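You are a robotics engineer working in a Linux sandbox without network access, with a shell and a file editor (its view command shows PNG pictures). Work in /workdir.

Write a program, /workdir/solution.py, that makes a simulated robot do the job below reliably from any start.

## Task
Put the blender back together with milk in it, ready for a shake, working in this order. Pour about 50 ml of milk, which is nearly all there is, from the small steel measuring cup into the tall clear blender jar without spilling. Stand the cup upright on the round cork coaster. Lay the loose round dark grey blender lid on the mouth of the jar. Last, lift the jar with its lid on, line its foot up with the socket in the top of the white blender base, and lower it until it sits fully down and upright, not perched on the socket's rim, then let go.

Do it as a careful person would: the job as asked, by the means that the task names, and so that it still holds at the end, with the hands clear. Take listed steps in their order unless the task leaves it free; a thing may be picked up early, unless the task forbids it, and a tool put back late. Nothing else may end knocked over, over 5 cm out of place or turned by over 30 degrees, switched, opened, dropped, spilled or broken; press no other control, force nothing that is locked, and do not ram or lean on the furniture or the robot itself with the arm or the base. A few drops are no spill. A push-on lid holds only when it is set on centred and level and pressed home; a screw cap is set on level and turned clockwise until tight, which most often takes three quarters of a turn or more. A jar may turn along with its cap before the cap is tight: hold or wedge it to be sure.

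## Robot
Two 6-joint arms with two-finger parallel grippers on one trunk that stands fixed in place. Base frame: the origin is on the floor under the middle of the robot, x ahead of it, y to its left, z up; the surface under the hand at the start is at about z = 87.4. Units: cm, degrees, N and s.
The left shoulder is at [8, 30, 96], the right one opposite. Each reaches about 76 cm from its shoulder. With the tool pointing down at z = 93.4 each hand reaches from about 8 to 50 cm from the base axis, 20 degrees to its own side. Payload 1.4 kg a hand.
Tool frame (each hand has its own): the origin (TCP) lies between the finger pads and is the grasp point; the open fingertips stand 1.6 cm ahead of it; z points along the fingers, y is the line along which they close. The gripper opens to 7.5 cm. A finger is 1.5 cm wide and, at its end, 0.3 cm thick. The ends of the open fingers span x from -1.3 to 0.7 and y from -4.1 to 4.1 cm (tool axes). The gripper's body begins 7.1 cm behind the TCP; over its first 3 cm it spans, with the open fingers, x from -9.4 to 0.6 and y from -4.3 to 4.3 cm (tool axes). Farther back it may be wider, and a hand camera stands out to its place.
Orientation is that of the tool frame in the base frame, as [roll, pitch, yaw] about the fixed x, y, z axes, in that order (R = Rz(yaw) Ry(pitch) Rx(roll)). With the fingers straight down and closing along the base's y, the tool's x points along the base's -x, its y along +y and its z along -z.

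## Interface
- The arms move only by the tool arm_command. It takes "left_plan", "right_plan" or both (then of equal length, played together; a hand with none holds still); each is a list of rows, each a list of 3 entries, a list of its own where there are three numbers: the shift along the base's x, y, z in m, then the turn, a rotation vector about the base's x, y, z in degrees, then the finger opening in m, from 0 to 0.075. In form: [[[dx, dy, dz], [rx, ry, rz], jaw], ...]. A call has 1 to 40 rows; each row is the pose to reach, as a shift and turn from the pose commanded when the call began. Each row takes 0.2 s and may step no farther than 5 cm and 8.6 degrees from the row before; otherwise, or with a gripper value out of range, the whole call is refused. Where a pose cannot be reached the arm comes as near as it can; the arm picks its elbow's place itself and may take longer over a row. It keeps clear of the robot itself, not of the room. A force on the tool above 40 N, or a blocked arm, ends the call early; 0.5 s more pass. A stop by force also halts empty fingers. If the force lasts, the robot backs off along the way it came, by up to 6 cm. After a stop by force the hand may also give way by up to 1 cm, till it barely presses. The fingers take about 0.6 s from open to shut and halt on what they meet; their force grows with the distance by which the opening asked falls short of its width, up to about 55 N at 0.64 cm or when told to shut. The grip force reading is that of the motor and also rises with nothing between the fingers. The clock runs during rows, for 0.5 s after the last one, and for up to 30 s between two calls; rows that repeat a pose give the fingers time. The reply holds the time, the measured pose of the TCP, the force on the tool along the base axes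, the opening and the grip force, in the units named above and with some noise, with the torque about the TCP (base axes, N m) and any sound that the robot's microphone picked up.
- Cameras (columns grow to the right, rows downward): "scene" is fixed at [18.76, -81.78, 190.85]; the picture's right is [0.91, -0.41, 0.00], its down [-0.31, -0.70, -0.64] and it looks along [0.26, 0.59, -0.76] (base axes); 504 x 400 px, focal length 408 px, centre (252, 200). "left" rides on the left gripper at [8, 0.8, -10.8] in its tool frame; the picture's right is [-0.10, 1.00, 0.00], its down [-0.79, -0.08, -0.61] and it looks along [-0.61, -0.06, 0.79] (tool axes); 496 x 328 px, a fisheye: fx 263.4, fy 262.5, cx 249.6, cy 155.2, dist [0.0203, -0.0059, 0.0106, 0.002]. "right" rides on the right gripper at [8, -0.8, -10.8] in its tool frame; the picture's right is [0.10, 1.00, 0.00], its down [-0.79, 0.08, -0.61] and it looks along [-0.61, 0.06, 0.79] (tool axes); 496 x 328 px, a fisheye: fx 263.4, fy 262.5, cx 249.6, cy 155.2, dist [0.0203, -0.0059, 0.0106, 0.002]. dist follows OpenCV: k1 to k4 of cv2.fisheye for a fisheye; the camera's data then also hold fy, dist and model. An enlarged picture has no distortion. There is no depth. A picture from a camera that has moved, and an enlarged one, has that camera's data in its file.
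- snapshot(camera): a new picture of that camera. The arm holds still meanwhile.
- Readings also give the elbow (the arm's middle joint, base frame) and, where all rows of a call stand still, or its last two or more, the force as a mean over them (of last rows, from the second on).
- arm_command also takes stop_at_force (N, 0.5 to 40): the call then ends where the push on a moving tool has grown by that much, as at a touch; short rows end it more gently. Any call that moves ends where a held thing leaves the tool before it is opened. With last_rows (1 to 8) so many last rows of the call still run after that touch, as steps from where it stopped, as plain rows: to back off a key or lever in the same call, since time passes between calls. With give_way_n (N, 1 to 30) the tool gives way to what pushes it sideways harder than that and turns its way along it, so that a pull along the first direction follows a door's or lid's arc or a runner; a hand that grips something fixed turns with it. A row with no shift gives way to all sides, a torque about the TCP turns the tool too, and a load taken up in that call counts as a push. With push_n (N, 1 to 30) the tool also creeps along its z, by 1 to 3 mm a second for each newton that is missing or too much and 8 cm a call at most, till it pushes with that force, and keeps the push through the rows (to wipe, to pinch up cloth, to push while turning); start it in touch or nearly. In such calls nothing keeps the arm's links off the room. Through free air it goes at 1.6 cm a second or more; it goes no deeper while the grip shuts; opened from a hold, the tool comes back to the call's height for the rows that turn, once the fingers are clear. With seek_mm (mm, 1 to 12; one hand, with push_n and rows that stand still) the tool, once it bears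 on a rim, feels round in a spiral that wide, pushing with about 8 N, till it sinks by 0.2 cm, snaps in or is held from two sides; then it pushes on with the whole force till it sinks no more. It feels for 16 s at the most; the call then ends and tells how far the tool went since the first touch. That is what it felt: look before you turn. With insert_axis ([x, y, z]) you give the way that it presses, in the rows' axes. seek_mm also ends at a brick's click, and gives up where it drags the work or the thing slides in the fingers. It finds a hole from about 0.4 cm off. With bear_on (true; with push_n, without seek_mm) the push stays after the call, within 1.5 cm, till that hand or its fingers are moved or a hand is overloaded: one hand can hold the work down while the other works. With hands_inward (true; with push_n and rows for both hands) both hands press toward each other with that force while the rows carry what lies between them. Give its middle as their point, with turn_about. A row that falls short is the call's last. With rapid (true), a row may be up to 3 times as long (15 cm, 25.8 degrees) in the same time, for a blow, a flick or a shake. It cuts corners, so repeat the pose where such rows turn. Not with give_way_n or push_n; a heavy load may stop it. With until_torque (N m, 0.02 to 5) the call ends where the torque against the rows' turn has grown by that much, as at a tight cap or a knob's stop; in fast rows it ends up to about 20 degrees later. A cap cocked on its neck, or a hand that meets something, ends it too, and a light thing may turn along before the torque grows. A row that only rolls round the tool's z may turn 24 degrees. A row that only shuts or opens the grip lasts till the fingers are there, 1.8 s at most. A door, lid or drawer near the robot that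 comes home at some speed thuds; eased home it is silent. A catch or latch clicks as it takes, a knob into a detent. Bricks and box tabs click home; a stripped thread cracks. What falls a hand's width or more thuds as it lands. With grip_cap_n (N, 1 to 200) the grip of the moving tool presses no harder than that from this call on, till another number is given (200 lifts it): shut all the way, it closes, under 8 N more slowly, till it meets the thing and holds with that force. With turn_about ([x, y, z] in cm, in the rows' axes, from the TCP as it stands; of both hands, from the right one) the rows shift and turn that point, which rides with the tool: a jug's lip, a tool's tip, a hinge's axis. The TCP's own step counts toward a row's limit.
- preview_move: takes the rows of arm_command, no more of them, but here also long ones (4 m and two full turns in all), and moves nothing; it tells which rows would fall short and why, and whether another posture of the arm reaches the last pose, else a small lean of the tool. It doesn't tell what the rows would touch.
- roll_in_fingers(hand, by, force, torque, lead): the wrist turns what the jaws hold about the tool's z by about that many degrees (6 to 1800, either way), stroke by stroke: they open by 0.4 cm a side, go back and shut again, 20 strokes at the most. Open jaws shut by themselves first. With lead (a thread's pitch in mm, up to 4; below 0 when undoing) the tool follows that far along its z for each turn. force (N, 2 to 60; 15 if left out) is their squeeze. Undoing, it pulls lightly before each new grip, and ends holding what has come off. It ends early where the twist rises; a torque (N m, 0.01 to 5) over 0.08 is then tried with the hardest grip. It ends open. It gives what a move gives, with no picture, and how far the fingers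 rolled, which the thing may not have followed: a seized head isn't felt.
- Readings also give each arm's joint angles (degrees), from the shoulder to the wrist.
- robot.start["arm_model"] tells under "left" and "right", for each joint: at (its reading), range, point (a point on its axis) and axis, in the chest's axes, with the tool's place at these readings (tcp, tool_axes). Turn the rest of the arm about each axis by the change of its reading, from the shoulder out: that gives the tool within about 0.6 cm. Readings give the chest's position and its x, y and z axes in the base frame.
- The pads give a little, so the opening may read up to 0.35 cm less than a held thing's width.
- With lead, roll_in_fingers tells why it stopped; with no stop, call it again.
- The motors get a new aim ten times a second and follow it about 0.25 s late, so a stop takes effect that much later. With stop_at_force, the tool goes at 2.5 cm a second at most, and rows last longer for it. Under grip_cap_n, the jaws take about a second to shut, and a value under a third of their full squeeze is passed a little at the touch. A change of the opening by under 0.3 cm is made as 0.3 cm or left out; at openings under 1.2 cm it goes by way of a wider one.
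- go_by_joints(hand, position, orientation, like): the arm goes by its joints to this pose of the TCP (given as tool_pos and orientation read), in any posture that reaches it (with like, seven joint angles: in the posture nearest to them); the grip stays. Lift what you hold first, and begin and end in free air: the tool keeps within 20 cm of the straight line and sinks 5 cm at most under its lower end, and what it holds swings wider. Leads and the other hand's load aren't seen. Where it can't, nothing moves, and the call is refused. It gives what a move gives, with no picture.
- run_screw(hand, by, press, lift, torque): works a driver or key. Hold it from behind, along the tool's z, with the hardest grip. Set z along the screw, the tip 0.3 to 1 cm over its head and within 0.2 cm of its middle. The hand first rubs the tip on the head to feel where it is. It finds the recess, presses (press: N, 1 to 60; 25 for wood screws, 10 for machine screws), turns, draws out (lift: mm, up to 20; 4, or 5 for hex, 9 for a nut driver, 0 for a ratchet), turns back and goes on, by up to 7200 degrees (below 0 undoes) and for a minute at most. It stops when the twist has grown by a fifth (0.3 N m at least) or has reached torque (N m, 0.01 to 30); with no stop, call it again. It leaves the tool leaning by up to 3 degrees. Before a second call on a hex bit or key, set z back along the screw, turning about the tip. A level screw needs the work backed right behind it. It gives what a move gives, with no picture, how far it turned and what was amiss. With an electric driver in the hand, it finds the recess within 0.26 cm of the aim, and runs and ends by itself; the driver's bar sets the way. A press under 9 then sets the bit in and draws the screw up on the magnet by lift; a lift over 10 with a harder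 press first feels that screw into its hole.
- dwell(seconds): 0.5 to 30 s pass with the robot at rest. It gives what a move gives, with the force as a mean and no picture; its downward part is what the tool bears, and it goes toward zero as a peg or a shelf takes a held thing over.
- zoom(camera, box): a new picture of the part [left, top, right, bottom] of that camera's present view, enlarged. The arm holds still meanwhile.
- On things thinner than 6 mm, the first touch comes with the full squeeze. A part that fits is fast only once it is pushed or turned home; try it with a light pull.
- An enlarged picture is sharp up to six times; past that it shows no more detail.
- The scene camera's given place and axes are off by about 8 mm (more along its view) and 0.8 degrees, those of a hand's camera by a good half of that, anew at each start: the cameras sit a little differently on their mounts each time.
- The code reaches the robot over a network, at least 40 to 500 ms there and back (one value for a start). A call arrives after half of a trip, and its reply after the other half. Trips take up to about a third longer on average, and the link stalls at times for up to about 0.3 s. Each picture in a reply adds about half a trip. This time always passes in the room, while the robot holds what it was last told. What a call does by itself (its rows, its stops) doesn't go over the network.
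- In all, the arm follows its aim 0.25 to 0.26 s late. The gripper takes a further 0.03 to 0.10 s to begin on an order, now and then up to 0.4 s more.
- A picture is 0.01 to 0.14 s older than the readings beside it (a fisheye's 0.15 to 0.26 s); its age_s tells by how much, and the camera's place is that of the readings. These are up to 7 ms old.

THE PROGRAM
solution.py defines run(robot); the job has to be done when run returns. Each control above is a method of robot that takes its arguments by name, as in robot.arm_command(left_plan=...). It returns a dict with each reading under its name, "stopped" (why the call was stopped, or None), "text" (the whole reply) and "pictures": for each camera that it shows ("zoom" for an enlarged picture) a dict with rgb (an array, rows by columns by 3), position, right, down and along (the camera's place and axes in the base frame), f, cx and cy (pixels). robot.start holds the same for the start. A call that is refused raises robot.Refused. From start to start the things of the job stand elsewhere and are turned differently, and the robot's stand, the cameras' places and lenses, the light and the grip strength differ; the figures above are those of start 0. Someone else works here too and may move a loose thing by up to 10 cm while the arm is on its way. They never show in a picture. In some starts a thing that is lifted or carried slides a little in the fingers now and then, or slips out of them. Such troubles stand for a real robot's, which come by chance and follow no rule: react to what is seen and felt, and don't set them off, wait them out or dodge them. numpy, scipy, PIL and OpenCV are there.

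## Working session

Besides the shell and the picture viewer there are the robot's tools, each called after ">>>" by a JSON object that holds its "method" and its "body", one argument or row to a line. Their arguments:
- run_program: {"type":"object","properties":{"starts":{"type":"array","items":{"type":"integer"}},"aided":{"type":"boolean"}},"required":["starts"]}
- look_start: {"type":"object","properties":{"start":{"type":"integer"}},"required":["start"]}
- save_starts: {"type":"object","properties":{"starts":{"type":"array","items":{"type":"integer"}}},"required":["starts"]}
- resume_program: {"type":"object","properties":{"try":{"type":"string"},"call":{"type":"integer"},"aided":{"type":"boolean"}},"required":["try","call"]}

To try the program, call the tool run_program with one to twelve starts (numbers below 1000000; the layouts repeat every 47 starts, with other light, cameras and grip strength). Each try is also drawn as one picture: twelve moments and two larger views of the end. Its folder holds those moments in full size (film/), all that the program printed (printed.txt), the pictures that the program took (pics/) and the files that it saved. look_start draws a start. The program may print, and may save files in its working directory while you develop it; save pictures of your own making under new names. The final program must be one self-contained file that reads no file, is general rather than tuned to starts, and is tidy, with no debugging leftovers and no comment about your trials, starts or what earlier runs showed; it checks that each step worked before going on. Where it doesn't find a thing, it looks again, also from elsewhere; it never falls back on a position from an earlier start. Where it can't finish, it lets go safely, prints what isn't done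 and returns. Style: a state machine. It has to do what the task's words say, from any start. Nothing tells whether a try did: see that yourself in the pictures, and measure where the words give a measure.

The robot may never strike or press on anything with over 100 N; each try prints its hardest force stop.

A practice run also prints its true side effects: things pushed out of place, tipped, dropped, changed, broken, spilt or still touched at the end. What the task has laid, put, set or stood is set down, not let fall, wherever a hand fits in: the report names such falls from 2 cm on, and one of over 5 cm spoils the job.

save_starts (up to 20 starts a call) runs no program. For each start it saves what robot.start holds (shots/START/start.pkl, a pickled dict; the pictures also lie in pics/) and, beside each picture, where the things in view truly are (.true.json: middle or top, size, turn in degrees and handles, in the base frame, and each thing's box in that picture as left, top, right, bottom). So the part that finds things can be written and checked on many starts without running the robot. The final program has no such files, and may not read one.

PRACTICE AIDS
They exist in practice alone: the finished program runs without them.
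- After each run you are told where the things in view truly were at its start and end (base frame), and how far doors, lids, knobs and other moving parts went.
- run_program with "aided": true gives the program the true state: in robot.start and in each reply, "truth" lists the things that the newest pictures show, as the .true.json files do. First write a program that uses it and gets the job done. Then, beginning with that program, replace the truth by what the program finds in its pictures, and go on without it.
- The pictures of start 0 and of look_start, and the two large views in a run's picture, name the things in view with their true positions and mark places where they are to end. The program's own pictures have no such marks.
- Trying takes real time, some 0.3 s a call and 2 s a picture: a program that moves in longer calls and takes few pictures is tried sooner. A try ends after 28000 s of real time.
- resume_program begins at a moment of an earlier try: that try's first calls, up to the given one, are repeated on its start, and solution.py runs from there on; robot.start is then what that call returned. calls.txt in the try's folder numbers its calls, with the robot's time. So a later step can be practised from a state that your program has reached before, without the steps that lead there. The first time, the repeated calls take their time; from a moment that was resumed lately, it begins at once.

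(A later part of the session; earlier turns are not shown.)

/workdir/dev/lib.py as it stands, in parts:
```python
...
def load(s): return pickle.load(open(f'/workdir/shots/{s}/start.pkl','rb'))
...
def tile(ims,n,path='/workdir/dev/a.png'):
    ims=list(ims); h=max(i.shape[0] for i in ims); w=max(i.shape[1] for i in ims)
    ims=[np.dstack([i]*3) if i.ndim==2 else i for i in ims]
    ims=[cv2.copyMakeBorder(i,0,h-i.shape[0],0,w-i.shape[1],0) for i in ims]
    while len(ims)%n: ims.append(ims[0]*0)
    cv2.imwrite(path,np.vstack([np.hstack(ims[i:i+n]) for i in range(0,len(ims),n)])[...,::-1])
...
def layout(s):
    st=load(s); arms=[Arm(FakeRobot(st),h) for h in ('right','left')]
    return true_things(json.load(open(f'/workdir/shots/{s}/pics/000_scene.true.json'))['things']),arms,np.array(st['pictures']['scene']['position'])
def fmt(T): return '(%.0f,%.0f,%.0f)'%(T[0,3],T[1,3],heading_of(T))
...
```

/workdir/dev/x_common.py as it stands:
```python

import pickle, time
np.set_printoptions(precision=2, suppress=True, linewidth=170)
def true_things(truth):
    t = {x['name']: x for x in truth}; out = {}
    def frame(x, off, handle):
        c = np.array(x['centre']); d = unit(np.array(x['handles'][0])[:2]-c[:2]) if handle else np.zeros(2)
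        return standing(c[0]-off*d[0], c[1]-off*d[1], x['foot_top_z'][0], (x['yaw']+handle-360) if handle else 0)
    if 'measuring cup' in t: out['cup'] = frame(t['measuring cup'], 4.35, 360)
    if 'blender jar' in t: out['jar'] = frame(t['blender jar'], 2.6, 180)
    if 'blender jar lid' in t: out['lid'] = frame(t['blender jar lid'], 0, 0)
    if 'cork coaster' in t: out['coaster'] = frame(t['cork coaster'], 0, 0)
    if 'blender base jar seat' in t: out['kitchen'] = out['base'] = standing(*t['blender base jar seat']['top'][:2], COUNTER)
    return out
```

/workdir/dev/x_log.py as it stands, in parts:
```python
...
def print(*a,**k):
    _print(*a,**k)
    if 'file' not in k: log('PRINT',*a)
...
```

>>> {"method": "run_program", "body": {
  "starts": [1000,1001,1002,1003,1004,1005,1006,1007,1008,1009,1010,1011]
}}

```text
start 1000: the program ran to its end; ended at 634 s after 420 calls; force stops 0; side effects: none; picture: runs/066_start1000/film.png
truly, at the start (base frame, cm): measuring cup middle [50.6, -22.2, 94.0], turned 97.0 degrees; blender jar middle [51.0, -0.7, 102.4], turned -87.0 degrees; cork coaster middle [41.8, 24.5, 91.6], turned -162.0 degrees; blender jar lid middle [50.0, -40.0, 93.5], turned -180.0 degrees; blender base jar seat top [76.5, -16.5, 104.9], turned -80.0 degrees; knotted salt sachet middle [47.5, 48.5, 95.5], turned 180.0 degrees; blender base dial middle [66.7, -18.2, 98.4], turned to 0.0 degrees (shut 0.0, open 140.0); kettle switch middle [69.4, -31.0, 95.2], turned to 0.0 degrees (shut 0.0, open 14.0); pot cupboard right door middle [39.9, 37.1, 48.7], turned to 0.0 degrees (shut 0.0, open 100.0); broccoli floret middle [68.2, 18.7, 105.2], turned -104.0 degrees; broccoli floret middle [68.3, 15.1, 101.3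], turned -31.0 degrees; crumpled freezer bag middle [57.0, 64.0, 93.1], turned 180.0 degrees; breakfast top drawer middle [57.8, -1.7, 70.4], slid to 0.0 (shut 0.0, open 40.0); broccoli floret middle [71.4, 13.5, 96.0], turned -87.0 degrees; broccoli floret middle [70.0, 10.7, 98.8], turned 165.0 degrees
truly, at the end (base frame, cm): measuring cup middle [38.9, 21.4, 94.5], turned -136.0 degrees; blender jar middle [74.5, -14.6, 115.9], turned -45.0 degrees; cork coaster middle [41.9, 24.5, 91.6], turned -162.0 degrees; blender jar lid middle [76.4, -16.4, 128.4], turned -91.0 degrees; aluminium dutch pot middle [-7.3, -66.5, 97.7], turned -155.0 degrees; aluminium dutch pot lid middle [-7.3, -66.5, 104.8], turned -155.0 degrees; knotted salt sachet middle [47.5, 48.5, 95.5], turned 180.0 degrees
truly, parts that move: blender base dial turns from 0 (shut) to 140 (open) degrees: 0 at the start, 0 to 0 on the way, 0 at the end; kettle switch turns from 0 (shut) to 14 (open) degrees: 0 at the start, 0 to 0 on the way, 0 at the end; pot cupboard right door turns from 0 (shut) to 100 (open) degrees: 0 at the start, 0 to 0 on the way, 0 at the end; breakfast top drawer slides from 0 (shut) to 400 (open) mm: 0 at the start, 0 to 0 on the way, 0 at the end; kettle lid turns from 0 (shut) to 82 (open) degrees: -0 at the start, -0 to -0 on the way, -0 at the end; toaster cancel button slides from 0 (shut) to 2 (open) mm: -0 at the start, -0 to -0 on the way, -0 at the end; coffee maker brew button slides from 0 (shut) to 3 (open) mm: -0 at the start, -0 to -0 on the way, -0 at the end; toaster browning dial turns from 0 (shut) to 250 (open) degrees: 100 at the start, 100 to 100 on the way, 100 at the end
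About 49 of 67 ml are in the jar.
The blender is ready.

start 1001: the program ran to its end; ended at 668 s after 419 calls; force stops 0; side effects: none; picture: runs/066_start1001/film.png
truly, at the start (base frame, cm): measuring cup middle [43.1, -29.9, 94.0], turned 179.0 degrees; blender jar middle [46.6, -16.4, 102.4], turned 6.0 degrees; cork coaster middle [41.8, 16.7, 91.6], turned -102.0 degrees; blender jar lid middle [50.0, -50.0, 93.5], turned -180.0 degrees; blender base jar seat top [76.5, -26.5, 104.9], turned -80.0 degrees; knotted salt sachet middle [47.5, 38.5, 95.5], turned 180.0 degrees; crumpled freezer bag middle [57.0, 54.0, 93.1], turned 180.0 degrees; small cutting board middle [56.0, 58.5, 91.6], turned -180.0 degrees; blender base dial middle [66.7, -28.2, 98.4], turned to 0.0 degrees (shut 0.0, open 140.0); kettle switch middle [69.4, -41.0, 95.2], turned to 0.0 degrees (shut 0.0, open 14.0); pot cupboard right door middle [39.9, 27.1, 48.7], turned to 0.0 degrees (shut 0.0, open 100.0); breakfast top drawer middle [57.8, -11.7, 70.4], slid to 0.0 (shut 0.0, open 40.0)
truly, at the end (base frame, cm): measuring cup middle [38.2, 14.8, 94.5], turned -150.0 degrees; blender jar middle [74.7, -28.2, 115.9], turned 45.0 degrees; cork coaster middle [41.9, 16.9, 91.6], turned -102.0 degrees; blender jar lid middle [76.6, -26.5, 128.7], turned -147.0 degrees; blender base jar seat top [76.5, -26.5, 104.9], turned -80.0 degrees; knotted salt sachet middle [47.5, 38.5, 95.5], turned 180.0 degrees; aluminium dutch pot middle [-7.3, -76.5, 97.7], turned -155.0 degrees; aluminium dutch pot lid middle [-7.3, -76.5, 104.8], turned -155.0 degrees; crumpled freezer bag middle [57.0, 54.0, 93.1], turned 180.0 degrees; small cutting board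 middle [56.0, 58.5, 91.6], turned -180.0 degrees
truly, parts that move: blender base dial turns from 0 (shut) to 140 (open) degrees: 0 at the start, 0 to 0 on the way, 0 at the end; kettle switch turns from 0 (shut) to 14 (open) degrees: 0 at the start, 0 to 0 on the way, 0 at the end; pot cupboard right door turns from 0 (shut) to 100 (open) degrees: 0 at the start, 0 to 0 on the way, 0 at the end; breakfast top drawer slides from 0 (shut) to 400 (open) mm: 0 at the start, 0 to 0 on the way, 0 at the end; coffee maker brew button slides from 0 (shut) to 3 (open) mm: -0 at the start, -0 to -0 on the way, -0 at the end; toaster cancel button slides from 0 (shut) to 2 (open) mm: -0 at the start, -0 to -0 on the way, -0 at the end; kettle lid turns from 0 (shut) to 82 (open) degrees: -0 at the start, -0 to -0 on the way, -0 at the end; toaster browning dial turns from 0 (shut) to 250 (open) degrees: 100 at the start, 100 to 100 on the way, 100 at the end
About 50 of 65 ml are in the jar.
The blender is ready.

start 1002: the program ran to its end; ended at 789 s after 455 calls; force stops 0; side effects: none; picture: runs/066_start1002/film.png
truly, at the start (base frame, cm): measuring cup middle [50.0, -20.5, 94.0], turned -59.0 degrees; blender jar middle [54.6, 0.0, 102.4], turned 180.0 degrees; cork coaster middle [53.5, 16.0, 91.6], turned -81.0 degrees; blender jar lid middle [50.0, -40.0, 93.5], turned -180.0 degrees; blender base jar seat top [76.5, -16.5, 104.9], turned -80.0 degrees; knotted salt sachet middle [47.5, 48.5, 95.5], turned 180.0 degrees; blender base dial middle [66.7, -18.2, 98.4], turned to 0.0 degrees (shut 0.0, open 140.0); kettle switch middle [69.4, -31.0, 95.2], turned to 0.0 degrees (shut 0.0, open 14.0); pot cupboard right door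 middle [39.9, 37.1, 48.7], turned to 0.0 degrees (shut 0.0, open 100.0); broccoli floret middle [68.2, 18.7, 105.2], turned -104.0 degrees; broccoli floret middle [68.3, 15.1, 101.3], turned -31.0 degrees; crumpled freezer bag middle [57.0, 64.0, 93.1], turned 180.0 degrees; breakfast top drawer middle [57.8, -1.7, 70.4], slid to 0.0 (shut 0.0, open 40.0)
truly, at the end (base frame, cm): measuring cup middle [49.8, 15.1, 94.5], turned -166.0 degrees; blender jar middle [74.5, -18.3, 115.9], turned 44.0 degrees; cork coaster middle [53.7, 16.2, 91.6], turned -81.0 degrees; blender jar lid middle [76.4, -16.4, 128.4], turned 151.0 degrees; aluminium dutch pot middle [-7.3, -66.5, 97.7], turned -155.0 degrees; aluminium dutch pot lid middle [-7.3, -66.5, 104.8], turned -155.0 degrees; knotted salt sachet middle [47.5, 48.5, 95.5], turned 180.0 degrees
truly, parts that move: blender base dial turns from 0 (shut) to 140 (open) degrees: 0 at the start, 0 to 0 on the way, 0 at the end; kettle switch turns from 0 (shut) to 14 (open) degrees: 0 at the start, 0 to 0 on the way, 0 at the end; pot cupboard right door turns from 0 (shut) to 100 (open) degrees: 0 at the start, 0 to 0 on the way, 0 at the end; breakfast top drawer slides from 0 (shut) to 400 (open) mm: 0 at the start, 0 to 0 on the way, 0 at the end; coffee maker brew button slides from 0 (shut) to 3 (open) mm: -0 at the start, -0 to -0 on the way, -0 at the end; kettle lid turns from 0 (shut) to 82 (open) degrees: -0 at the start, -0 to -0 on the way, -0 at the end; toaster cancel button slides from 0 (shut) to 2 (open) mm: -0 at the start, -0 to -0 on the way, -0 at the end; toaster browning dial turns from 0 (shut) to 250 (open) degrees: 100 at the start, 100 to 100 on the way, 100 at the end
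take_cup: the cup has slid in the fingers
About 56 of 62 ml are in the jar.
The blender is ready.

start 1003: the program ran to its end; ended at 689 s after 485 calls; force stops 0; side effects: none; picture: runs/066_start1003/film.png
truly, at the start (base frame, cm): measuring cup middle [51.9, -21.4, 94.0], turned 136.0 degrees; blender jar middle [48.9, -2.3, 102.4], turned -13.0 degrees; cork coaster middle [43.8, 23.2, 91.6], turned 141.0 degrees; blender jar lid middle [50.0, -40.0, 93.5], turned -180.0 degrees; blender base jar seat top [76.5, -16.5, 104.9], turned -80.0 degrees; knotted salt sachet middle [47.5, 48.5, 95.5], turned 180.0 degrees; blender base dial middle [66.7, -18.2, 98.4], turned to 0.0 degrees (shut 0.0, open 140.0); kettle switch middle [69.4, -31.0, 95.2], turned to 0.0 degrees (shut 0.0, open 14.0); pot cupboard right door middle [39.9, 37.1, 48.7], turned to 0.0 degrees (shut 0.0, open 100.0); broccoli floret middle [68.2, 18.7, 105.2], turned -104.0 degrees; broccoli floret middle [68.3, 15.1, 101.3], turned -31.0 degrees; crumpled freezer bag middle [57.0, 64.0, 93.1], turned 180.0 degrees; breakfast top drawer middle [57.8, -1.7, 70.4], slid to 0.0 (shut 0.0, open 40.0); broccoli floret middle [71.4, 13.5, 96.0], turned -87.0 degrees; broccoli floret middle [70.0, 10.7, 98.8], turned 165.0 degrees
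truly, at the end (base frame, cm): measuring cup middle [40.3, 21.4, 94.5], turned -152.0 degrees; blender jar middle [74.6, -14.5, 115.9], turned -45.0 degrees; cork coaster middle [43.9, 23.5, 91.6], turned 141.0 degrees; blender jar lid middle [76.5, -16.3, 128.4], turned -150.0 degrees; aluminium dutch pot lid middle [-7.3, -66.5, 104.8], turned -155.0 degrees; aluminium dutch pot middle [-7.3, -66.5, 97.7], turned -155.0 degrees; knotted salt sachet middle [47.5, 48.5, 95.5], turned 180.0 degrees
truly, parts that move: blender base dial turns from 0 (shut) to 140 (open) degrees: 0 at the start, 0 to 0 on the way, 0 at the end; kettle switch turns from 0 (shut) to 14 (open) degrees: 0 at the start, 0 to 0 on the way, 0 at the end; pot cupboard right door turns from 0 (shut) to 100 (open) degrees: 0 at the start, 0 to 0 on the way, 0 at the end; breakfast top drawer slides from 0 (shut) to 400 (open) mm: 0 at the start, 0 to 0 on the way, 0 at the end; coffee maker brew button slides from 0 (shut) to 3 (open) mm: -0 at the start, -0 to -0 on the way, -0 at the end; kettle lid turns from 0 (shut) to 82 (open) degrees: -0 at the start, -0 to -0 on the way, -0 at the end; toaster cancel button slides from 0 (shut) to 2 (open) mm: -0 at the start, -0 to -0 on the way, -0 at the end; toaster lever slides from 0 (shut) to 74 (open) mm: -0 at the start, -0 to -0 on the way, -0 at the end
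calibrate: the jar has moved
About 49 of 66 ml are in the jar.
The blender is ready.

start 1004: the program ran to its end; ended at 732 s after 456 calls; force stops 0; side effects: none; picture: runs/066_start1004/film.png
truly, at the start (base frame, cm): measuring cup middle [51.1, -23.1, 94.0], turned -166.0 degrees; blender jar middle [49.9, -1.8, 102.4], turned 81.0 degrees; cork coaster middle [54.0, 21.6, 91.6], turned 27.0 degrees; blender jar lid middle [50.0, -40.0, 93.5], turned -180.0 degrees; blender base jar seat top [76.5, -16.5, 104.9], turned -80.0 degrees; knotted salt sachet middle [47.5, 48.5, 95.5], turned 180.0 degrees; blender base dial middle [66.7, -18.2, 98.4], turned to 0.0 degrees (shut 0.0, open 140.0); kettle switch middle [69.4, -31.0, 95.2], turned to 0.0 degrees (shut 0.0, open 14.0); pot cupboard right door middle [39.9, 37.1, 48.7], turned to 0.0 degrees (shut 0.0, open 100.0); broccoli floret middle [70.2, 20.8, 100.8], turned -107.0 degrees; broccoli floret middle [68.2, 18.7, 105.2], turned -104.0 degrees; broccoli floret middle [68.3, 15.1, 101.3], turned -31.0 degrees; crumpled freezer bag middle [57.0, 64.0, 93.1], turned 180.0 degrees; breakfast top drawer middle [57.8, -1.7, 70.4], slid to 0.0 (shut 0.0, open 40.0); broccoli floret middle [71.4, 13.5, 96.0], turned -87.0 degrees
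truly, at the end (base frame, cm): measuring cup middle [49.7, 20.8, 94.5], turned -167.0 degrees; blender jar middle [75.1, -18.8, 115.9], turned 59.0 degrees; cork coaster middle [54.2, 21.7, 91.6], turned 27.0 degrees; blender jar lid middle [76.5, -16.6, 128.4], turned 170.0 degrees; aluminium dutch pot lid middle [-7.3, -66.5, 104.8], turned -155.0 degrees; aluminium dutch pot middle [-7.3, -66.5, 97.7], turned -155.0 degrees
truly, parts that move: blender base dial turns from 0 (shut) to 140 (open) degrees: 0 at the start, 0 to 0 on the way, 0 at the end; kettle switch turns from 0 (shut) to 14 (open) degrees: 0 at the start, 0 to 0 on the way, 0 at the end; pot cupboard right door turns from 0 (shut) to 100 (open) degrees: 0 at the start, 0 to 0 on the way, 0 at the end; breakfast top drawer slides from 0 (shut) to 400 (open) mm: 0 at the start, 0 to 0 on the way, 0 at the end; kettle lid turns from 0 (shut) to 82 (open) degrees: -0 at the start, -0 to -0 on the way, -0 at the end; toaster cancel button slides from 0 (shut) to 2 (open) mm: -0 at the start, -0 to -0 on the way, -0 at the end; toaster browning dial turns from 0 (shut) to 250 (open) degrees: 100 at the start, 100 to 100 on the way, 100 at the end; toaster lever slides from 0 (shut) to 74 (open) mm: -0 at the start, -0 to -0 on the way, -0 at the end
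pour: the cup has slid in the fingers
About 63 of 67 ml are in the jar.
seat_jar: the closed jar has slid in the fingers
The blender is ready.

start 1005: the program ran to its end; ended at 814 s after 540 calls; force stops 0; side effects: none; picture: runs/066_start1005/film.png
truly, at the start (base frame, cm): measuring cup middle [50.3, -28.4, 94.0], turned -73.0 degrees; blender jar middle [45.1, -9.4, 102.4], turned 173.0 degrees; cork coaster middle [48.6, 11.1, 91.6], turned 57.0 degrees; blender jar lid middle [50.0, -50.0, 93.5], turned -180.0 degrees; blender base jar seat top [76.5, -26.5, 104.9], turned -80.0 degrees; knotted salt sachet middle [47.5, 38.5, 95.5], turned 180.0 degrees; crumpled freezer bag middle [57.0, 54.0, 93.1], turned 180.0 degrees; blender base dial middle [66.7, -28.2, 98.4], turned to 0.0 degrees (shut 0.0, open 140.0); breakfast top drawer middle [57.8, -11.7, 70.4], slid to 0.0 (shut 0.0, open 40.0); small cutting board middle [56.0, 58.5, 91.6], turned -180.0 degrees; kettle switch middle [69.4, -41.0, 95.2], turned to 0.0 degrees (shut 0.0, open 14.0); pot cupboard right door middle [39.9, 27.1, 48.7], turned to 0.0 degrees (shut 0.0, open 100.0)
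truly, at the end (base frame, cm): measuring cup middle [45.4, 13.1, 94.5], turned 148.0 degrees; blender jar middle [75.0, -28.7, 115.9], turned 59.0 degrees; cork coaster middle [48.8, 11.0, 91.6], turned 56.0 degrees; blender jar lid middle [76.4, -26.4, 128.4], turned 88.0 degrees; knotted salt sachet middle [47.5, 38.5, 95.5], turned 180.0 degrees; aluminium dutch pot middle [-7.3, -76.5, 97.7], turned -155.0 degrees; aluminium dutch pot lid middle [-7.3, -76.5, 104.8], turned -155.0 degrees; crumpled freezer bag middle [57.0, 54.0, 93.1], turned 180.0 degrees; small cutting board middle [56.0, 58.5, 91.6], turned -180.0 degrees
truly, parts that move: blender base dial turns from 0 (shut) to 140 (open) degrees: 0 at the start, 0 to 0 on the way, 0 at the end; breakfast top drawer slides from 0 (shut) to 400 (open) mm: 0 at the start, 0 to 0 on the way, 0 at the end; kettle switch turns from 0 (shut) to 14 (open) degrees: 0 at the start, 0 to 0 on the way, 0 at the end; pot cupboard right door turns from 0 (shut) to 100 (open) degrees: 0 at the start, 0 to 0 on the way, 0 at the end; kettle lid turns from 0 (shut) to 82 (open) degrees: -0 at the start, -0 to -0 on the way, -0 at the end; toaster cancel button slides from 0 (shut) to 2 (open) mm: -0 at the start, -0 to -0 on the way, -0 at the end; coffee maker brew button slides from 0 (shut) to 3 (open) mm: -0 at the start, -0 to -0 on the way, -0 at the end; toaster browning dial turns from 0 (shut) to 250 (open) degrees: 100 at the start, 100 to 100 on the way, 100 at the end
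take_cup: the cup is not where the hand went for it
take_cup: the jar has moved
take_cup: the cup is not where the hand went for it
About 51 of 66 ml are in the jar.
The blender is ready.

start 1006: the program ran to its end; ended at 733 s after 452 calls; force stops 0; side effects: none; picture: runs/066_start1006/film.png
truly, at the start (base frame, cm): measuring cup middle [43.9, -18.5, 94.0], turned 90.0 degrees; blender jar middle [54.6, 0.0, 102.4], turned 180.0 degrees; cork coaster middle [45.1, 17.8, 91.6], turned -74.0 degrees; blender jar lid middle [50.0, -40.0, 93.5], turned -180.0 degrees; blender base jar seat top [76.5, -16.5, 104.9], turned -80.0 degrees; knotted salt sachet middle [47.5, 48.5, 95.5], turned 180.0 degrees; blender base dial middle [66.7, -18.2, 98.4], turned to 0.0 degrees (shut 0.0, open 140.0); breakfast top drawer middle [57.8, -1.7, 70.4], slid to 0.0 (shut 0.0, open 40.0); kettle switch middle [69.4, -31.0, 95.2], turned to 0.0 degrees (shut 0.0, open 14.0); pot cupboard right door middle [39.9, 37.1, 48.7], turned to 0.0 degrees (shut 0.0, open 100.0); broccoli floret middle [70.2, 20.8, 100.8], turned -107.0 degrees; broccoli floret middle [68.2, 18.7, 105.2], turned -104.0 degrees; broccoli floret middle [68.3, 15.1, 101.3], turned -31.0 degrees; crumpled freezer bag middle [57.0, 64.0, 93.1], turned 180.0 degrees; broccoli floret middle [71.4, 13.5, 96.0], turned -87.0 degrees; broccoli floret middle [70.0, 10.7, 98.8], turned 165.0 degrees
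truly, at the end (base frame, cm): measuring cup middle [42.7, 21.3, 94.5], turned 120.0 degrees; blender jar middle [75.0, -18.7, 115.9], turned 59.0 degrees; cork coaster middle [45.1, 17.7, 91.6], turned -74.0 degrees; blender jar lid middle [76.4, -16.5, 128.4], turned 178.0 degrees; aluminium dutch pot middle [-7.3, -66.5, 97.7], turned -155.0 degrees; aluminium dutch pot lid middle [-7.3, -66.5, 104.8], turned -155.0 degrees; knotted salt sachet middle [47.5, 48.5, 95.5], turned 180.0 degrees; coffee maker brew button middle [41.0, -70.0, 118.6], slid to -0.0 (shut 0.0, open 0.3); coffee carafe middle [46.1, -76.3, 104.2], turned 138.0 degrees
truly, parts that move: blender base dial turns from 0 (shut) to 140 (open) degrees: 0 at the start, 0 to 0 on the way, 0 at the end; breakfast top drawer slides from 0 (shut) to 400 (open) mm: 0 at the start, 0 to 0 on the way, 0 at the end; kettle switch turns from 0 (shut) to 14 (open) degrees: 0 at the start, 0 to 0 on the way, 0 at the end; pot cupboard right door turns from 0 (shut) to 100 (open) degrees: 0 at the start, 0 to 0 on the way, 0 at the end; coffee maker brew button slides from 0 (shut) to 3 (open) mm: -0 at the start, -0 to -0 on the way, -0 at the end; kettle lid turns from 0 (shut) to 82 (open) degrees: -0 at the start, -0 to -0 on the way, -0 at the end; toaster cancel button slides from 0 (shut) to 2 (open) mm: -0 at the start, -0 to -0 on the way, -0 at the end; toaster browning dial turns from 0 (shut) to 250 (open) degrees: 100 at the start, 100 to 100 on the way, 100 at the end
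About 49 of 66 ml are in the jar.
The blender is ready.

start 1007: the program ran to its end; ended at 663 s after 418 calls; force stops 0; side effects: none; picture: runs/066_start1007/film.png
truly, at the start (base frame, cm): measuring cup middle [52.2, -28.6, 94.0], turned -178.0 degrees; blender jar middle [47.8, -12.1, 102.4], turned -8.0 degrees; cork coaster middle [45.0, 4.7, 91.6], turned -62.0 degrees; blender jar lid middle [50.0, -50.0, 93.5], turned -180.0 degrees; blender base jar seat top [76.5, -26.5, 104.9], turned -80.0 degrees; knotted salt sachet middle [47.5, 38.5, 95.5], turned 180.0 degrees; crumpled freezer bag middle [57.0, 54.0, 93.1], turned 180.0 degrees; breakfast top drawer middle [57.8, -11.7, 70.4], slid to 0.0 (shut 0.0, open 40.0); blender base dial middle [66.7, -28.2, 98.4], turned to 0.0 degrees (shut 0.0, open 140.0); small cutting board middle [56.0, 58.5, 91.6], turned -180.0 degrees; kettle switch middle [69.4, -41.0, 95.2], turned to 0.0 degrees (shut 0.0, open 14.0); pot cupboard right door middle [39.9, 27.1, 48.7], turned to 0.0 degrees (shut 0.0, open 100.0)
truly, at the end (base frame, cm): measuring cup middle [41.0, 5.0, 94.5], turned 177.0 degrees; blender jar middle [74.6, -24.7, 115.9], turned -44.0 degrees; cork coaster middle [45.3, 4.9, 91.6], turned -62.0 degrees; blender jar lid middle [76.5, -26.6, 128.4], turned -115.0 degrees; blender base jar seat top [76.5, -26.5, 104.9], turned -80.0 degrees; knotted salt sachet middle [47.5, 38.5, 95.5], turned 180.0 degrees; aluminium dutch pot lid middle [-7.3, -76.5, 104.8], turned -155.0 degrees; aluminium dutch pot middle [-7.3, -76.5, 97.7], turned -155.0 degrees; crumpled freezer bag middle [57.0, 54.0, 93.1], turned 180.0 degrees; small cutting board middle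 [56.0, 58.5, 91.6], turned -180.0 degrees
truly, parts that move: breakfast top drawer slides from 0 (shut) to 400 (open) mm: 0 at the start, 0 to 0 on the way, 0 at the end; blender base dial turns from 0 (shut) to 140 (open) degrees: 0 at the start, 0 to 0 on the way, 0 at the end; kettle switch turns from 0 (shut) to 14 (open) degrees: 0 at the start, 0 to 0 on the way, 0 at the end; pot cupboard right door turns from 0 (shut) to 100 (open) degrees: 0 at the start, 0 to 0 on the way, 0 at the end; kettle lid turns from 0 (shut) to 82 (open) degrees: -0 at the start, -0 to -0 on the way, -0 at the end; coffee maker brew button slides from 0 (shut) to 3 (open) mm: -0 at the start, -0 to -0 on the way, -0 at the end; toaster browning dial turns from 0 (shut) to 250 (open) degrees: 100 at the start, 100 to 100 on the way, 100 at the end; toaster cancel button slides from 0 (shut) to 2 (open) mm: -0 at the start, -0 to -0 on the way, -0 at the end
About 61 of 64 ml are in the jar.
lay_lid: stopped in row 7 (right hand): the held thing left the tool; the commanded pose is now the measured one
The blender is ready.

start 1008: the program ran to its end; ended at 569 s after 340 calls; force stops 0; side effects: none; picture: runs/066_start1008/film.png
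truly, at the start (base frame, cm): measuring cup middle [51.4, -22.5, 94.0], turned -173.0 degrees; blender jar middle [44.5, -5.4, 102.4], turned 98.0 degrees; cork coaster middle [53.5, 19.3, 91.6], turned 128.0 degrees; blender jar lid middle [50.0, -40.0, 93.5], turned -180.0 degrees; blender base jar seat top [76.5, -16.5, 104.9], turned -80.0 degrees; knotted salt sachet middle [47.5, 48.5, 95.5], turned 180.0 degrees; blender base dial middle [66.7, -18.2, 98.4], turned to 0.0 degrees (shut 0.0, open 140.0); kettle switch middle [69.4, -31.0, 95.2], turned to 0.0 degrees (shut 0.0, open 14.0); pot cupboard right door middle [39.9, 37.1, 48.7], turned to 0.0 degrees (shut 0.0, open 100.0); broccoli floret middle [70.2, 20.8, 100.8], turned -107.0 degrees; broccoli floret middle [68.2, 18.7, 105.2], turned -104.0 degrees; broccoli floret middle [68.3, 15.1, 101.3], turned -31.0 degrees; crumpled freezer bag middle [57.0, 64.0, 93.1], turned 180.0 degrees; breakfast top drawer middle [57.8, -1.7, 70.4], slid to 0.0 (shut 0.0, open 40.0); broccoli floret middle [71.4, 13.5, 96.0], turned -87.0 degrees; broccoli floret middle [70.0, 10.7, 98.8], turned 165.0 degrees
truly, at the end (base frame, cm): measuring cup middle [49.9, 17.2, 94.5], turned -148.0 degrees; blender jar middle [75.2, -18.6, 115.9], turned 58.0 degrees; cork coaster middle [53.7, 19.6, 91.6], turned 128.0 degrees; blender jar lid middle [76.6, -16.4, 128.4], turned -179.0 degrees; aluminium dutch pot middle [-7.3, -66.5, 97.7], turned -155.0 degrees; aluminium dutch pot lid middle [-7.3, -66.5, 104.8], turned -155.0 degrees; knotted salt sachet middle [47.5, 48.5, 95.5], turned 180.0 degrees; coffee maker brew button middle [41.0, -70.0, 118.6], slid to -0.0 (shut 0.0, open 0.3)
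truly, parts that move: blender base dial turns from 0 (shut) to 140 (open) degrees: 0 at the start, 0 to 0 on the way, 0 at the end; kettle switch turns from 0 (shut) to 14 (open) degrees: 0 at the start, 0 to 0 on the way, 0 at the end; pot cupboard right door turns from 0 (shut) to 100 (open) degrees: 0 at the start, 0 to 0 on the way, 0 at the end; breakfast top drawer slides from 0 (shut) to 400 (open) mm: 0 at the start, 0 to 0 on the way, 0 at the end; coffee maker brew button slides from 0 (shut) to 3 (open) mm: -0 at the start, -0 to -0 on the way, -0 at the end; kettle lid turns from 0 (shut) to 82 (open) degrees: -0 at the start, -0 to -0 on the way, -0 at the end; toaster cancel button slides from 0 (shut) to 2 (open) mm: -0 at the start, -0 to -0 on the way, -0 at the end; toaster lever slides from 0 (shut) to 74 (open) mm: -0 at the start, -0 to -0 on the way, -0 at the end
About 50 of 65 ml are in the jar.
The blender is ready.

start 1009: the program ran to its end; ended at 720 s after 415 calls; force stops 0; side effects: none; picture: runs/066_start1009/film.png
truly, at the start (base frame, cm): measuring cup middle [45.0, -25.6, 94.0], turned 104.0 degrees; blender jar middle [54.6, -5.0, 102.4], turned 180.0 degrees; cork coaster middle [50.1, 14.8, 91.6], turned -40.0 degrees; blender jar lid middle [50.0, -45.0, 93.5], turned -180.0 degrees; blender base jar seat top [76.5, -21.5, 104.9], turned -80.0 degrees; knotted salt sachet middle [47.5, 43.5, 95.5], turned 180.0 degrees; blender base dial middle [66.7, -23.2, 98.4], turned to 0.0 degrees (shut 0.0, open 140.0); crumpled freezer bag middle [57.0, 59.0, 93.1], turned 180.0 degrees; kettle switch middle [69.4, -36.0, 95.2], turned to 0.0 degrees (shut 0.0, open 14.0); breakfast top drawer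 middle [57.8, -6.7, 70.4], slid to 0.0 (shut 0.0, open 40.0); pot cupboard right door middle [39.9, 32.1, 48.7], turned to 0.0 degrees (shut 0.0, open 100.0); small cutting board middle [56.0, 63.5, 91.6], turned -180.0 degrees; broccoli floret middle [70.2, 15.8, 100.8], turned -107.0 degrees; broccoli floret middle [68.2, 13.7, 105.2], turned -104.0 degrees; broccoli floret middle [68.3, 10.1, 101.3], turned -31.0 degrees; broccoli floret middle [70.7, 12.2, 97.1], turned 115.0 degrees
truly, at the end (base frame, cm): measuring cup middle [46.6, 12.7, 94.5], turned -151.0 degrees; blender jar middle [74.5, -23.2, 115.9], turned 45.0 degrees; cork coaster middle [50.2, 14.9, 91.6], turned -40.0 degrees; blender jar lid middle [76.4, -21.4, 128.4], turned 180.0 degrees; aluminium dutch pot middle [-7.3, -71.5, 97.7], turned -155.0 degrees; aluminium dutch pot lid middle [-7.3, -71.5, 104.8], turned -155.0 degrees
truly, parts that move: blender base dial turns from 0 (shut) to 140 (open) degrees: 0 at the start, 0 to 0 on the way, 0 at the end; kettle switch turns from 0 (shut) to 14 (open) degrees: 0 at the start, 0 to 0 on the way, 0 at the end; breakfast top drawer slides from 0 (shut) to 400 (open) mm: 0 at the start, 0 to 0 on the way, 0 at the end; pot cupboard right door turns from 0 (shut) to 100 (open) degrees: 0 at the start, 0 to 0 on the way, 0 at the end; kettle lid turns from 0 (shut) to 82 (open) degrees: -0 at the start, -0 to -0 on the way, -0 at the end; coffee maker brew button slides from 0 (shut) to 3 (open) mm: -0 at the start, -0 to -0 on the way, -0 at the end; toaster cancel button slides from 0 (shut) to 2 (open) mm: -0 at the start, -0 to -0 on the way, -0 at the end; toaster browning dial turns from 0 (shut) to 250 (open) degrees: 100 at the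 start, 100 to 100 on the way, 100 at the end
About 62 of 65 ml are in the jar.
The blender is ready.

start 1010: the program ran to its end; ended at 725 s after 437 calls; force stops 0; side effects: none; picture: runs/066_start1010/film.png
truly, at the start (base frame, cm): measuring cup middle [46.8, -14.3, 94.0], turned 131.0 degrees; blender jar middle [49.3, 5.0, 102.4], turned -168.0 degrees; cork coaster middle [51.3, 23.9, 91.6], turned 42.0 degrees; blender jar lid middle [50.0, -40.0, 93.5], turned -180.0 degrees; blender base jar seat top [76.5, -16.5, 104.9], turned -80.0 degrees; knotted salt sachet middle [47.5, 48.5, 95.5], turned 180.0 degrees; blender base dial middle [66.7, -18.2, 98.4], turned to 0.0 degrees (shut 0.0, open 140.0); kettle switch middle [69.4, -31.0, 95.2], turned to 0.0 degrees (shut 0.0, open 14.0); pot cupboard right door middle [39.9, 37.1, 48.7], turned to 0.0 degrees (shut 0.0, open 100.0); broccoli floret middle [68.2, 18.7, 105.2], turned -104.0 degrees; broccoli floret middle [68.3, 15.1, 101.3], turned -31.0 degrees; crumpled freezer bag middle [57.0, 64.0, 93.1], turned 180.0 degrees; breakfast top drawer middle [57.8, -1.7, 70.4], slid to 0.0 (shut 0.0, open 40.0); broccoli floret middle [71.4, 13.5, 96.0], turned -87.0 degrees
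truly, at the end (base frame, cm): measuring cup middle [47.9, 26.1, 94.5], turned 150.0 degrees; blender jar middle [74.5, -18.3, 115.9], turned 44.0 degrees; cork coaster middle [51.5, 23.9, 91.6], turned 42.0 degrees; blender jar lid middle [76.3, -16.4, 128.4], turned 179.0 degrees; aluminium dutch pot lid middle [-7.3, -66.5, 104.8], turned -155.0 degrees; aluminium dutch pot middle [-7.3, -66.5, 97.7], turned -155.0 degrees; knotted salt sachet middle [47.5, 48.5, 95.5], turned 180.0 degrees; coffee maker brew button middle [41.0, -70.0, 118.6], slid to -0.0 (shut 0.0, open 0.3)
truly, parts that move: blender base dial turns from 0 (shut) to 140 (open) degrees: 0 at the start, 0 to 0 on the way, 0 at the end; kettle switch turns from 0 (shut) to 14 (open) degrees: 0 at the start, 0 to 0 on the way, 0 at the end; pot cupboard right door turns from 0 (shut) to 100 (open) degrees: 0 at the start, 0 to 0 on the way, 0 at the end; breakfast top drawer slides from 0 (shut) to 400 (open) mm: 0 at the start, 0 to 0 on the way, 0 at the end; coffee maker brew button slides from 0 (shut) to 3 (open) mm: -0 at the start, -0 to -0 on the way, -0 at the end; kettle lid turns from 0 (shut) to 82 (open) degrees: -0 at the start, -0 to -0 on the way, -0 at the end; toaster browning dial turns from 0 (shut) to 250 (open) degrees: 100 at the start, 100 to 100 on the way, 100 at the end; toaster cancel button slides from 0 (shut) to 2 (open) mm: -0 at the start, -0 to -0 on the way, -0 at the end
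About 50 of 67 ml are in the jar.
The blender is ready.

start 1011: the program ran to its end; ended at 790 s after 542 calls; force stops 0; side effects: none; picture: runs/066_start1011/film.png
truly, at the start (base frame, cm): measuring cup middle [51.5, -30.7, 94.0], turned -173.0 degrees; blender jar middle [54.6, -15.0, 102.4], turned 180.0 degrees; cork coaster middle [45.4, 15.2, 91.6], turned -130.0 degrees; blender jar lid middle [50.0, -55.0, 93.5], turned -180.0 degrees; blender base jar seat top [76.5, -31.5, 104.9], turned -80.0 degrees; knotted salt sachet middle [47.5, 33.5, 95.5], turned 180.0 degrees; crumpled freezer bag middle [57.0, 49.0, 93.1], turned 180.0 degrees; small cutting board middle [56.0, 53.5, 91.6], turned -180.0 degrees; breakfast top drawer middle [57.8, -16.7, 70.4], slid to 0.0 (shut 0.0, open 40.0); blender base dial middle [66.7, -33.2, 98.4], turned to 0.0 degrees (shut 0.0, open 140.0); pot cupboard right door middle [39.9, 22.1, 48.7], turned to 0.0 degrees (shut 0.0, open 100.0); kettle switch middle [69.4, -46.0, 95.2], turned to 0.0 degrees (shut 0.0, open 14.0)
truly, at the end (base frame, cm): measuring cup middle [41.9, 13.2, 94.5], turned -152.0 degrees; blender jar middle [74.6, -33.2, 115.9], turned 44.0 degrees; cork coaster middle [45.5, 15.4, 91.6], turned -131.0 degrees; blender jar lid middle [76.5, -31.3, 128.4], turned 150.0 degrees; blender base jar seat top [76.5, -31.5, 104.9], turned -80.0 degrees; knotted salt sachet middle [47.5, 33.5, 95.5], turned 180.0 degrees; small cutting board middle [56.0, 53.5, 91.6], turned -180.0 degrees; crumpled freezer bag middle [57.0, 49.0, 93.1], turned 180.0 degrees; aluminium dutch pot middle [-7.3, -81.5, 97.7], turned -155.0 degrees; aluminium dutch pot lid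 middle [-7.3, -81.5, 104.8], turned -155.0 degrees
truly, parts that move: breakfast top drawer slides from 0 (shut) to 400 (open) mm: 0 at the start, 0 to 0 on the way, 0 at the end; blender base dial turns from 0 (shut) to 140 (open) degrees: 0 at the start, 0 to 0 on the way, 0 at the end; pot cupboard right door turns from 0 (shut) to 100 (open) degrees: 0 at the start, 0 to 0 on the way, 0 at the end; kettle switch turns from 0 (shut) to 14 (open) degrees: 0 at the start, 0 to 0 on the way, 0 at the end; kettle lid turns from 0 (shut) to 82 (open) degrees: -0 at the start, -0 to -0 on the way, -0 at the end; coffee maker brew button slides from 0 (shut) to 3 (open) mm: -0 at the start, -0 to -0 on the way, -0 at the end; toaster cancel button slides from 0 (shut) to 2 (open) mm: -0 at the start, -0 to -0 on the way, -0 at the end; toaster browning dial turns from 0 (shut) to 250 (open) degrees: 100 at the start, 100 to 100 on the way, 100 at the end
calibrate: the jar has moved
stand_cup: the cup has slid in the fingers
About 47 of 58 ml are in the jar.
seat_jar: the closed jar has slid in the fingers
take_jar: the closed jar is not where the hand went for it
The blender is ready.
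```

```bash
cd /workdir/dev; export OMP_NUM_THREADS=1; cat > c10.py <<'E'
from lib import *
ims=[]
for s in range(1000,1012):
    run=f'066_start{s}'; fs=sorted(glob.glob(f'/workdir/runs/{run}/pics/*_zoom.json')); P=[json.load(open(f)) for f in fs]
    cam=np.array(json.load(open(f'/workdir/runs/{run}/pics/000_scene.json'))['position'])
    hs=[i for i,p in enumerate(P) if np.linalg.norm(np.array(p['position'])-cam)>5 and p['position'][1]>-5 and p['along'][2]<-0.55]
    print(s,len(fs),[(os.path.basename(fs[i])[:3],np.round(P[i]['position']).tolist()) for i in hs])
    if hs:
        for i in (hs[-1]-1,hs[-1]):
            im=cv2.imread(fs[i][:-4]+'png')[...,::-1]; im=cv2.resize(im,(390,300),interpolation=cv2.INTER_AREA); cv2.putText(im,str(s),(3,18),0,.6,(255,0,0),2); ims.append(im)
tile(ims,6)
E
python c10.py; ls ../runs/066_start1001/film
```

```text
1000 154 []
1001 154 []
1002 172 []
1003 181 []
1004 167 []
1005 225 []
1006 162 []
1007 156 []
1008 133 []
1009 155 []
1010 155 []
1011 213 []
00_0s.png
01_55s.png
02_89s.png
03_110s.png
04_150s.png
05_187s.png
06_240s.png
07_299s.png
08_374s.png
09_445s.png
10_552s.png
11_668s.pngTraceback (most recent call last):
  File "/workdir/dev/c10.py", line 11, in <module>
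    tile(ims,6)
    ~~~~^^^^^^^
  File "/workdir/dev/lib.py", line 7, in tile
    ims=list(ims); h=max(i.shape[0] for i in ims); w=max(i.shape[1] for i in ims)
                     ~~~^^^^^^^^^^^^^^^^^^^^^^^^^
ValueError: max() iterable argument is empty
```

View /workdir/dev/a.png

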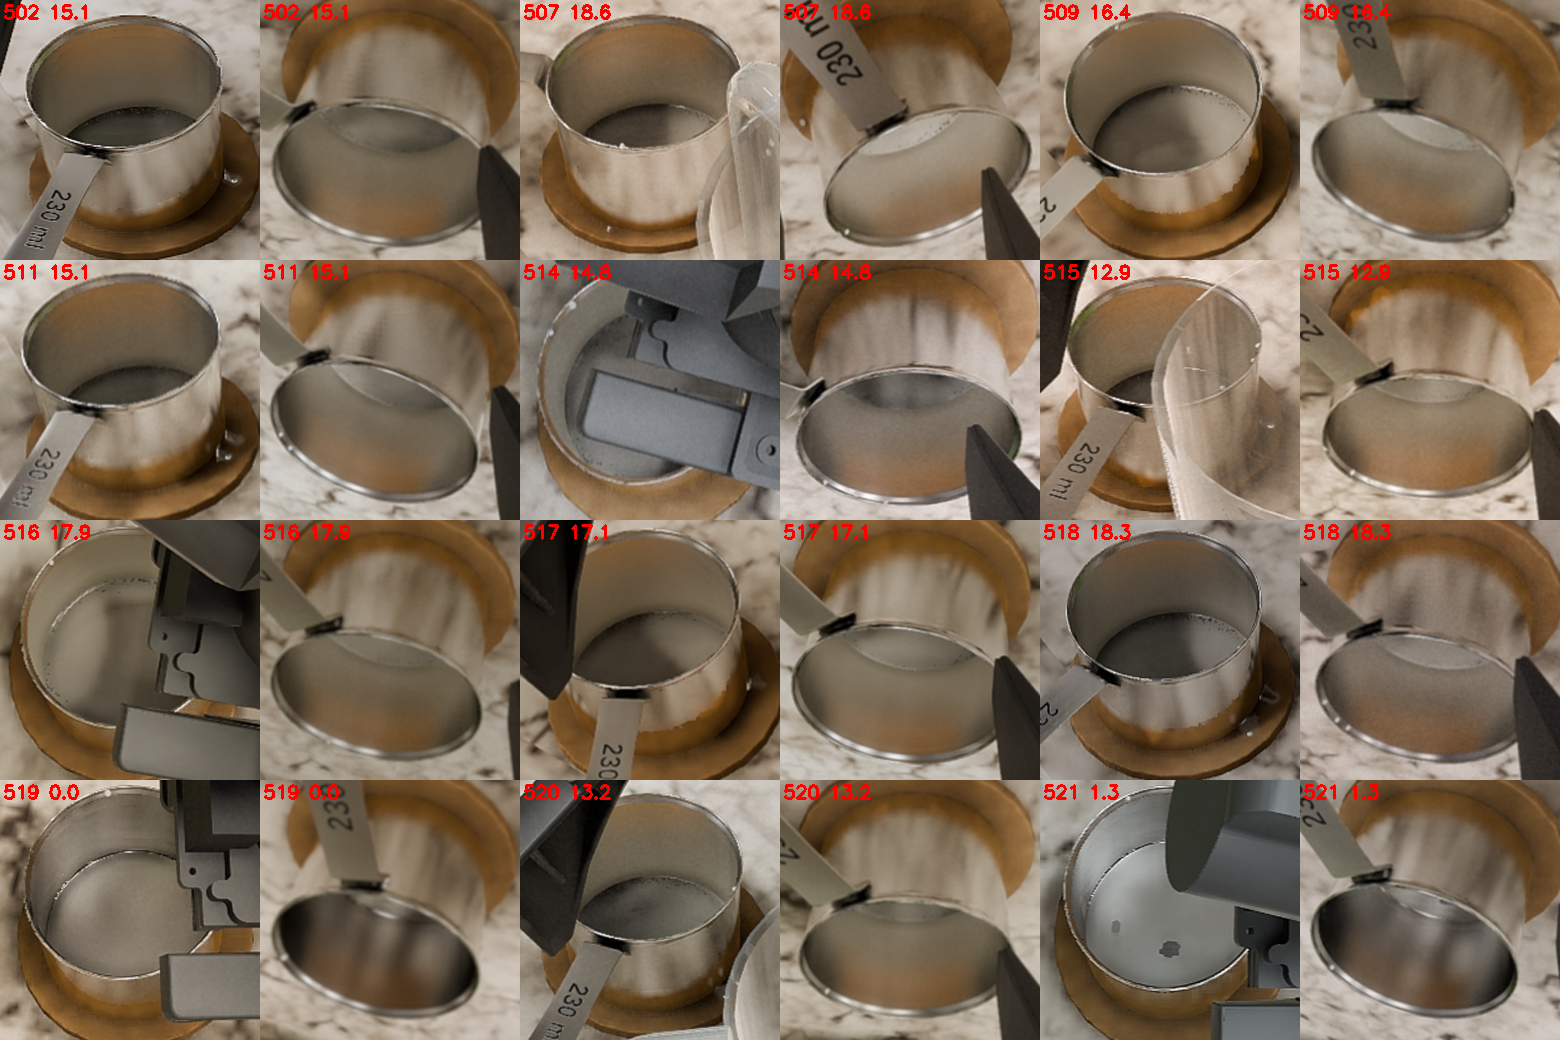

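View /workdir/runs/066_start1007/film.png

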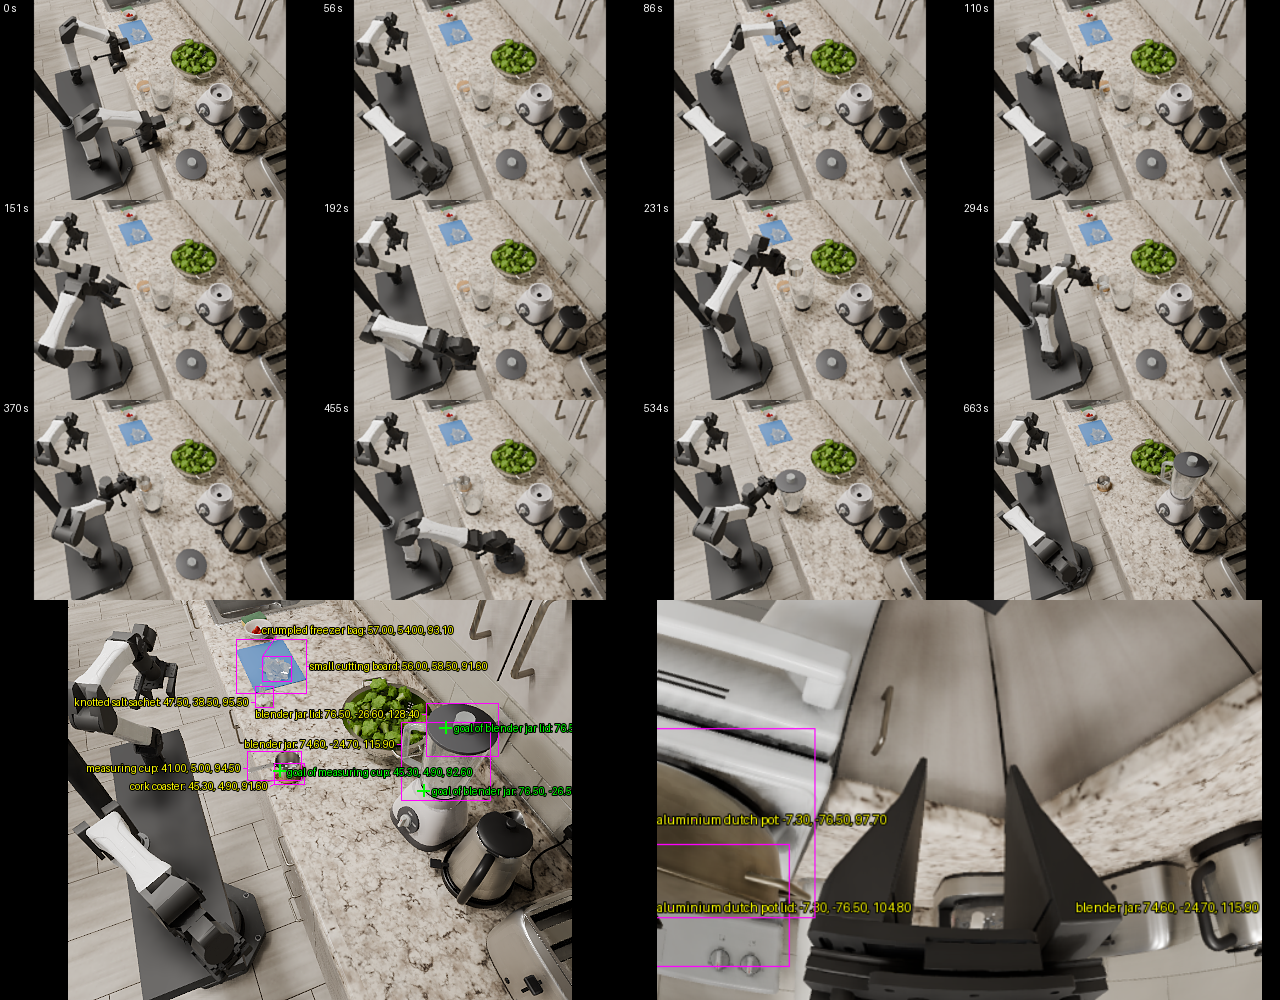

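```bash
cd /workdir/dev; export OMP_NUM_THREADS=1; cat > c10.py <<'E'
from lib import *
ims=[]
for s in range(1000,1012):
    run=f'066_start{s}'; fs=sorted(glob.glob(f'/workdir/runs/{run}/pics/*_zoom.json'),key=lambda f:int(os.path.basename(f).split('_')[0])); P=[json.load(open(f)) for f in fs]
    cam=np.array(P[0]['position'])
    hs=[i for i,p in enumerate(P) if np.linalg.norm(np.array(p['position'])-cam)>0.05]
    if s==1000: print(P[0],P[hs[0]])
    print(s,len(fs),[(os.path.basename(fs[i])[:3],np.round(P[i]['position'],2).tolist()) for i in hs][:4])
E
python c10.py | cut -c1-700
```

```text
{'position': [3.61, -74.98, 222.14], 'right': [0.8255, -0.5644, 0.0], 'down': [-0.4655, -0.6808, -0.5655], 'along': [0.3192, 0.4668, -0.8248], 'f': 1188.1, 'cx': 55.2, 'cy': -32.4, 'age_s': 0.031} {'position': [34.36, -24.86, 109.68], 'right': [-0.0631, 0.9914, 0.1151], 'down': [0.4142, -0.0789, 0.9067], 'along': [0.9079, 0.1049, -0.4057], 'f': 459.9, 'cx': 259.0, 'cy': 341.5, 'age_s': 0.176}
1000 154 [('109', [34.36, -24.86, 109.68]), ('235', [22.54, 24.66, 110.17]), ('415', [48.66, 11.54, 114.24]), ('418', [48.66, 11.54, 114.24])]
1001 154 [('109', [27.27, -31.36, 109.93]), ('214', [23.39, 24.66, 111.2]), ('423', [46.93, 10.09, 115.28]), ('426', [46.93, 10.09, 115.29])]
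1002 172 [('112', [32.95, -23.09, 110.59]), ('271', [32.34, 17.65, 112.53]), ('466', [48.07, 11.14, 114.53]), ('469', [48.07, 11.13, 114.54])]
1003 181 [('119', [36.28, -23.12, 109.53]), ('307', [24.4, 23.14, 111.01]), ('492', [50.09, 13.41, 111.84]), ('495', [50.09, 13.41, 111.84])]
1004 167 [('111', [35.53, -25.21, 110.23]), ('221', [33.4, 22.01, 110.74]), ('453', [45.8, 15.82, 113.95]), ('456', [45.81, 15.81, 113.95])]
1005 225 [('109', [34.36, -31.8, 109.63]), ('187', [11.71, -39.54, 114.96]), ('190', [11.71, -39.54, 114.97]), ('274', [15.95, -37.48, 112.96])]
1006 162 [('112', [26.73, -22.53, 111.41]), ('254', [26.1, 23.04, 110.86]), ('454', [41.77, 16.31, 113.75]), ('457', [41.77, 16.31, 113.75])]
1007 156 [('110', [36.45, -29.94, 109.87]), ('205', [26.29, 11.19, 110.63]), ('415', [36.8, 13.54, 114.92]), ('418', [36.8, 13.53, 114.92])]
1008 133 [('109', [35.08, -24.57, 109.76]), ('204', [36.82, 28.01, 109.77]), ('336', [35.52, 9.72, 116.08]), ('340', [35.52, 9.71, 116.09])]
1009 155 [('113', [28.47, -25.19, 110.94]), ('238', [29.65, 17.14, 111.42]), ('421', [33.2, 0.17, 116.74]), ('424', [33.2, 0.17, 116.75])]
1010 155 [('113', [31.18, -16.64, 110.16]), ('203', [33.75, 33.22, 110.69]), ('393', [34.14, 5.01, 115.95]), ('396', [34.14, 5.01, 115.95])]
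1011 213 [('120', [34.0, -29.34, 110.69]), ('220', [27.93, 23.66, 110.6]), ('459', [18.88, -34.35, 119.36]), ('462', [18.88, -34.35, 119.37])]
```

```bash
cd /workdir/dev; export OMP_NUM_THREADS=1; cat > c10.py <<'E'
from lib import *
ims=[]
for s in range(1000,1012):
    run=f'066_start{s}'; fs=sorted(glob.glob(f'/workdir/runs/{run}/pics/*_zoom.json'),key=lambda f:int(os.path.basename(f).split('_')[0])); P=[json.load(open(f)) for f in fs]
    cam=np.array(P[0]['position'])
    hs=[i for i,p in enumerate(P) if np.linalg.norm(np.array(p['position'])-cam)>0.05 and p['position'][1]>10 and p['position'][2]<112.6]
    i0=hs[0]
    for i in (i0-1,i0):
        im=cv2.imread(fs[i][:-4]+'png')[...,::-1]; h,w=im.shape[:2]; im=cv2.resize(im[h//8:-h//8,w//6:-w//6],(350,300),interpolation=cv2.INTER_CUBIC); cv2.putText(im,str(s),(3,18),0,.6,(255,0,0),2); ims.append(im)
tile(ims,6)
E
python c10.py
```

```text
(no output)
```

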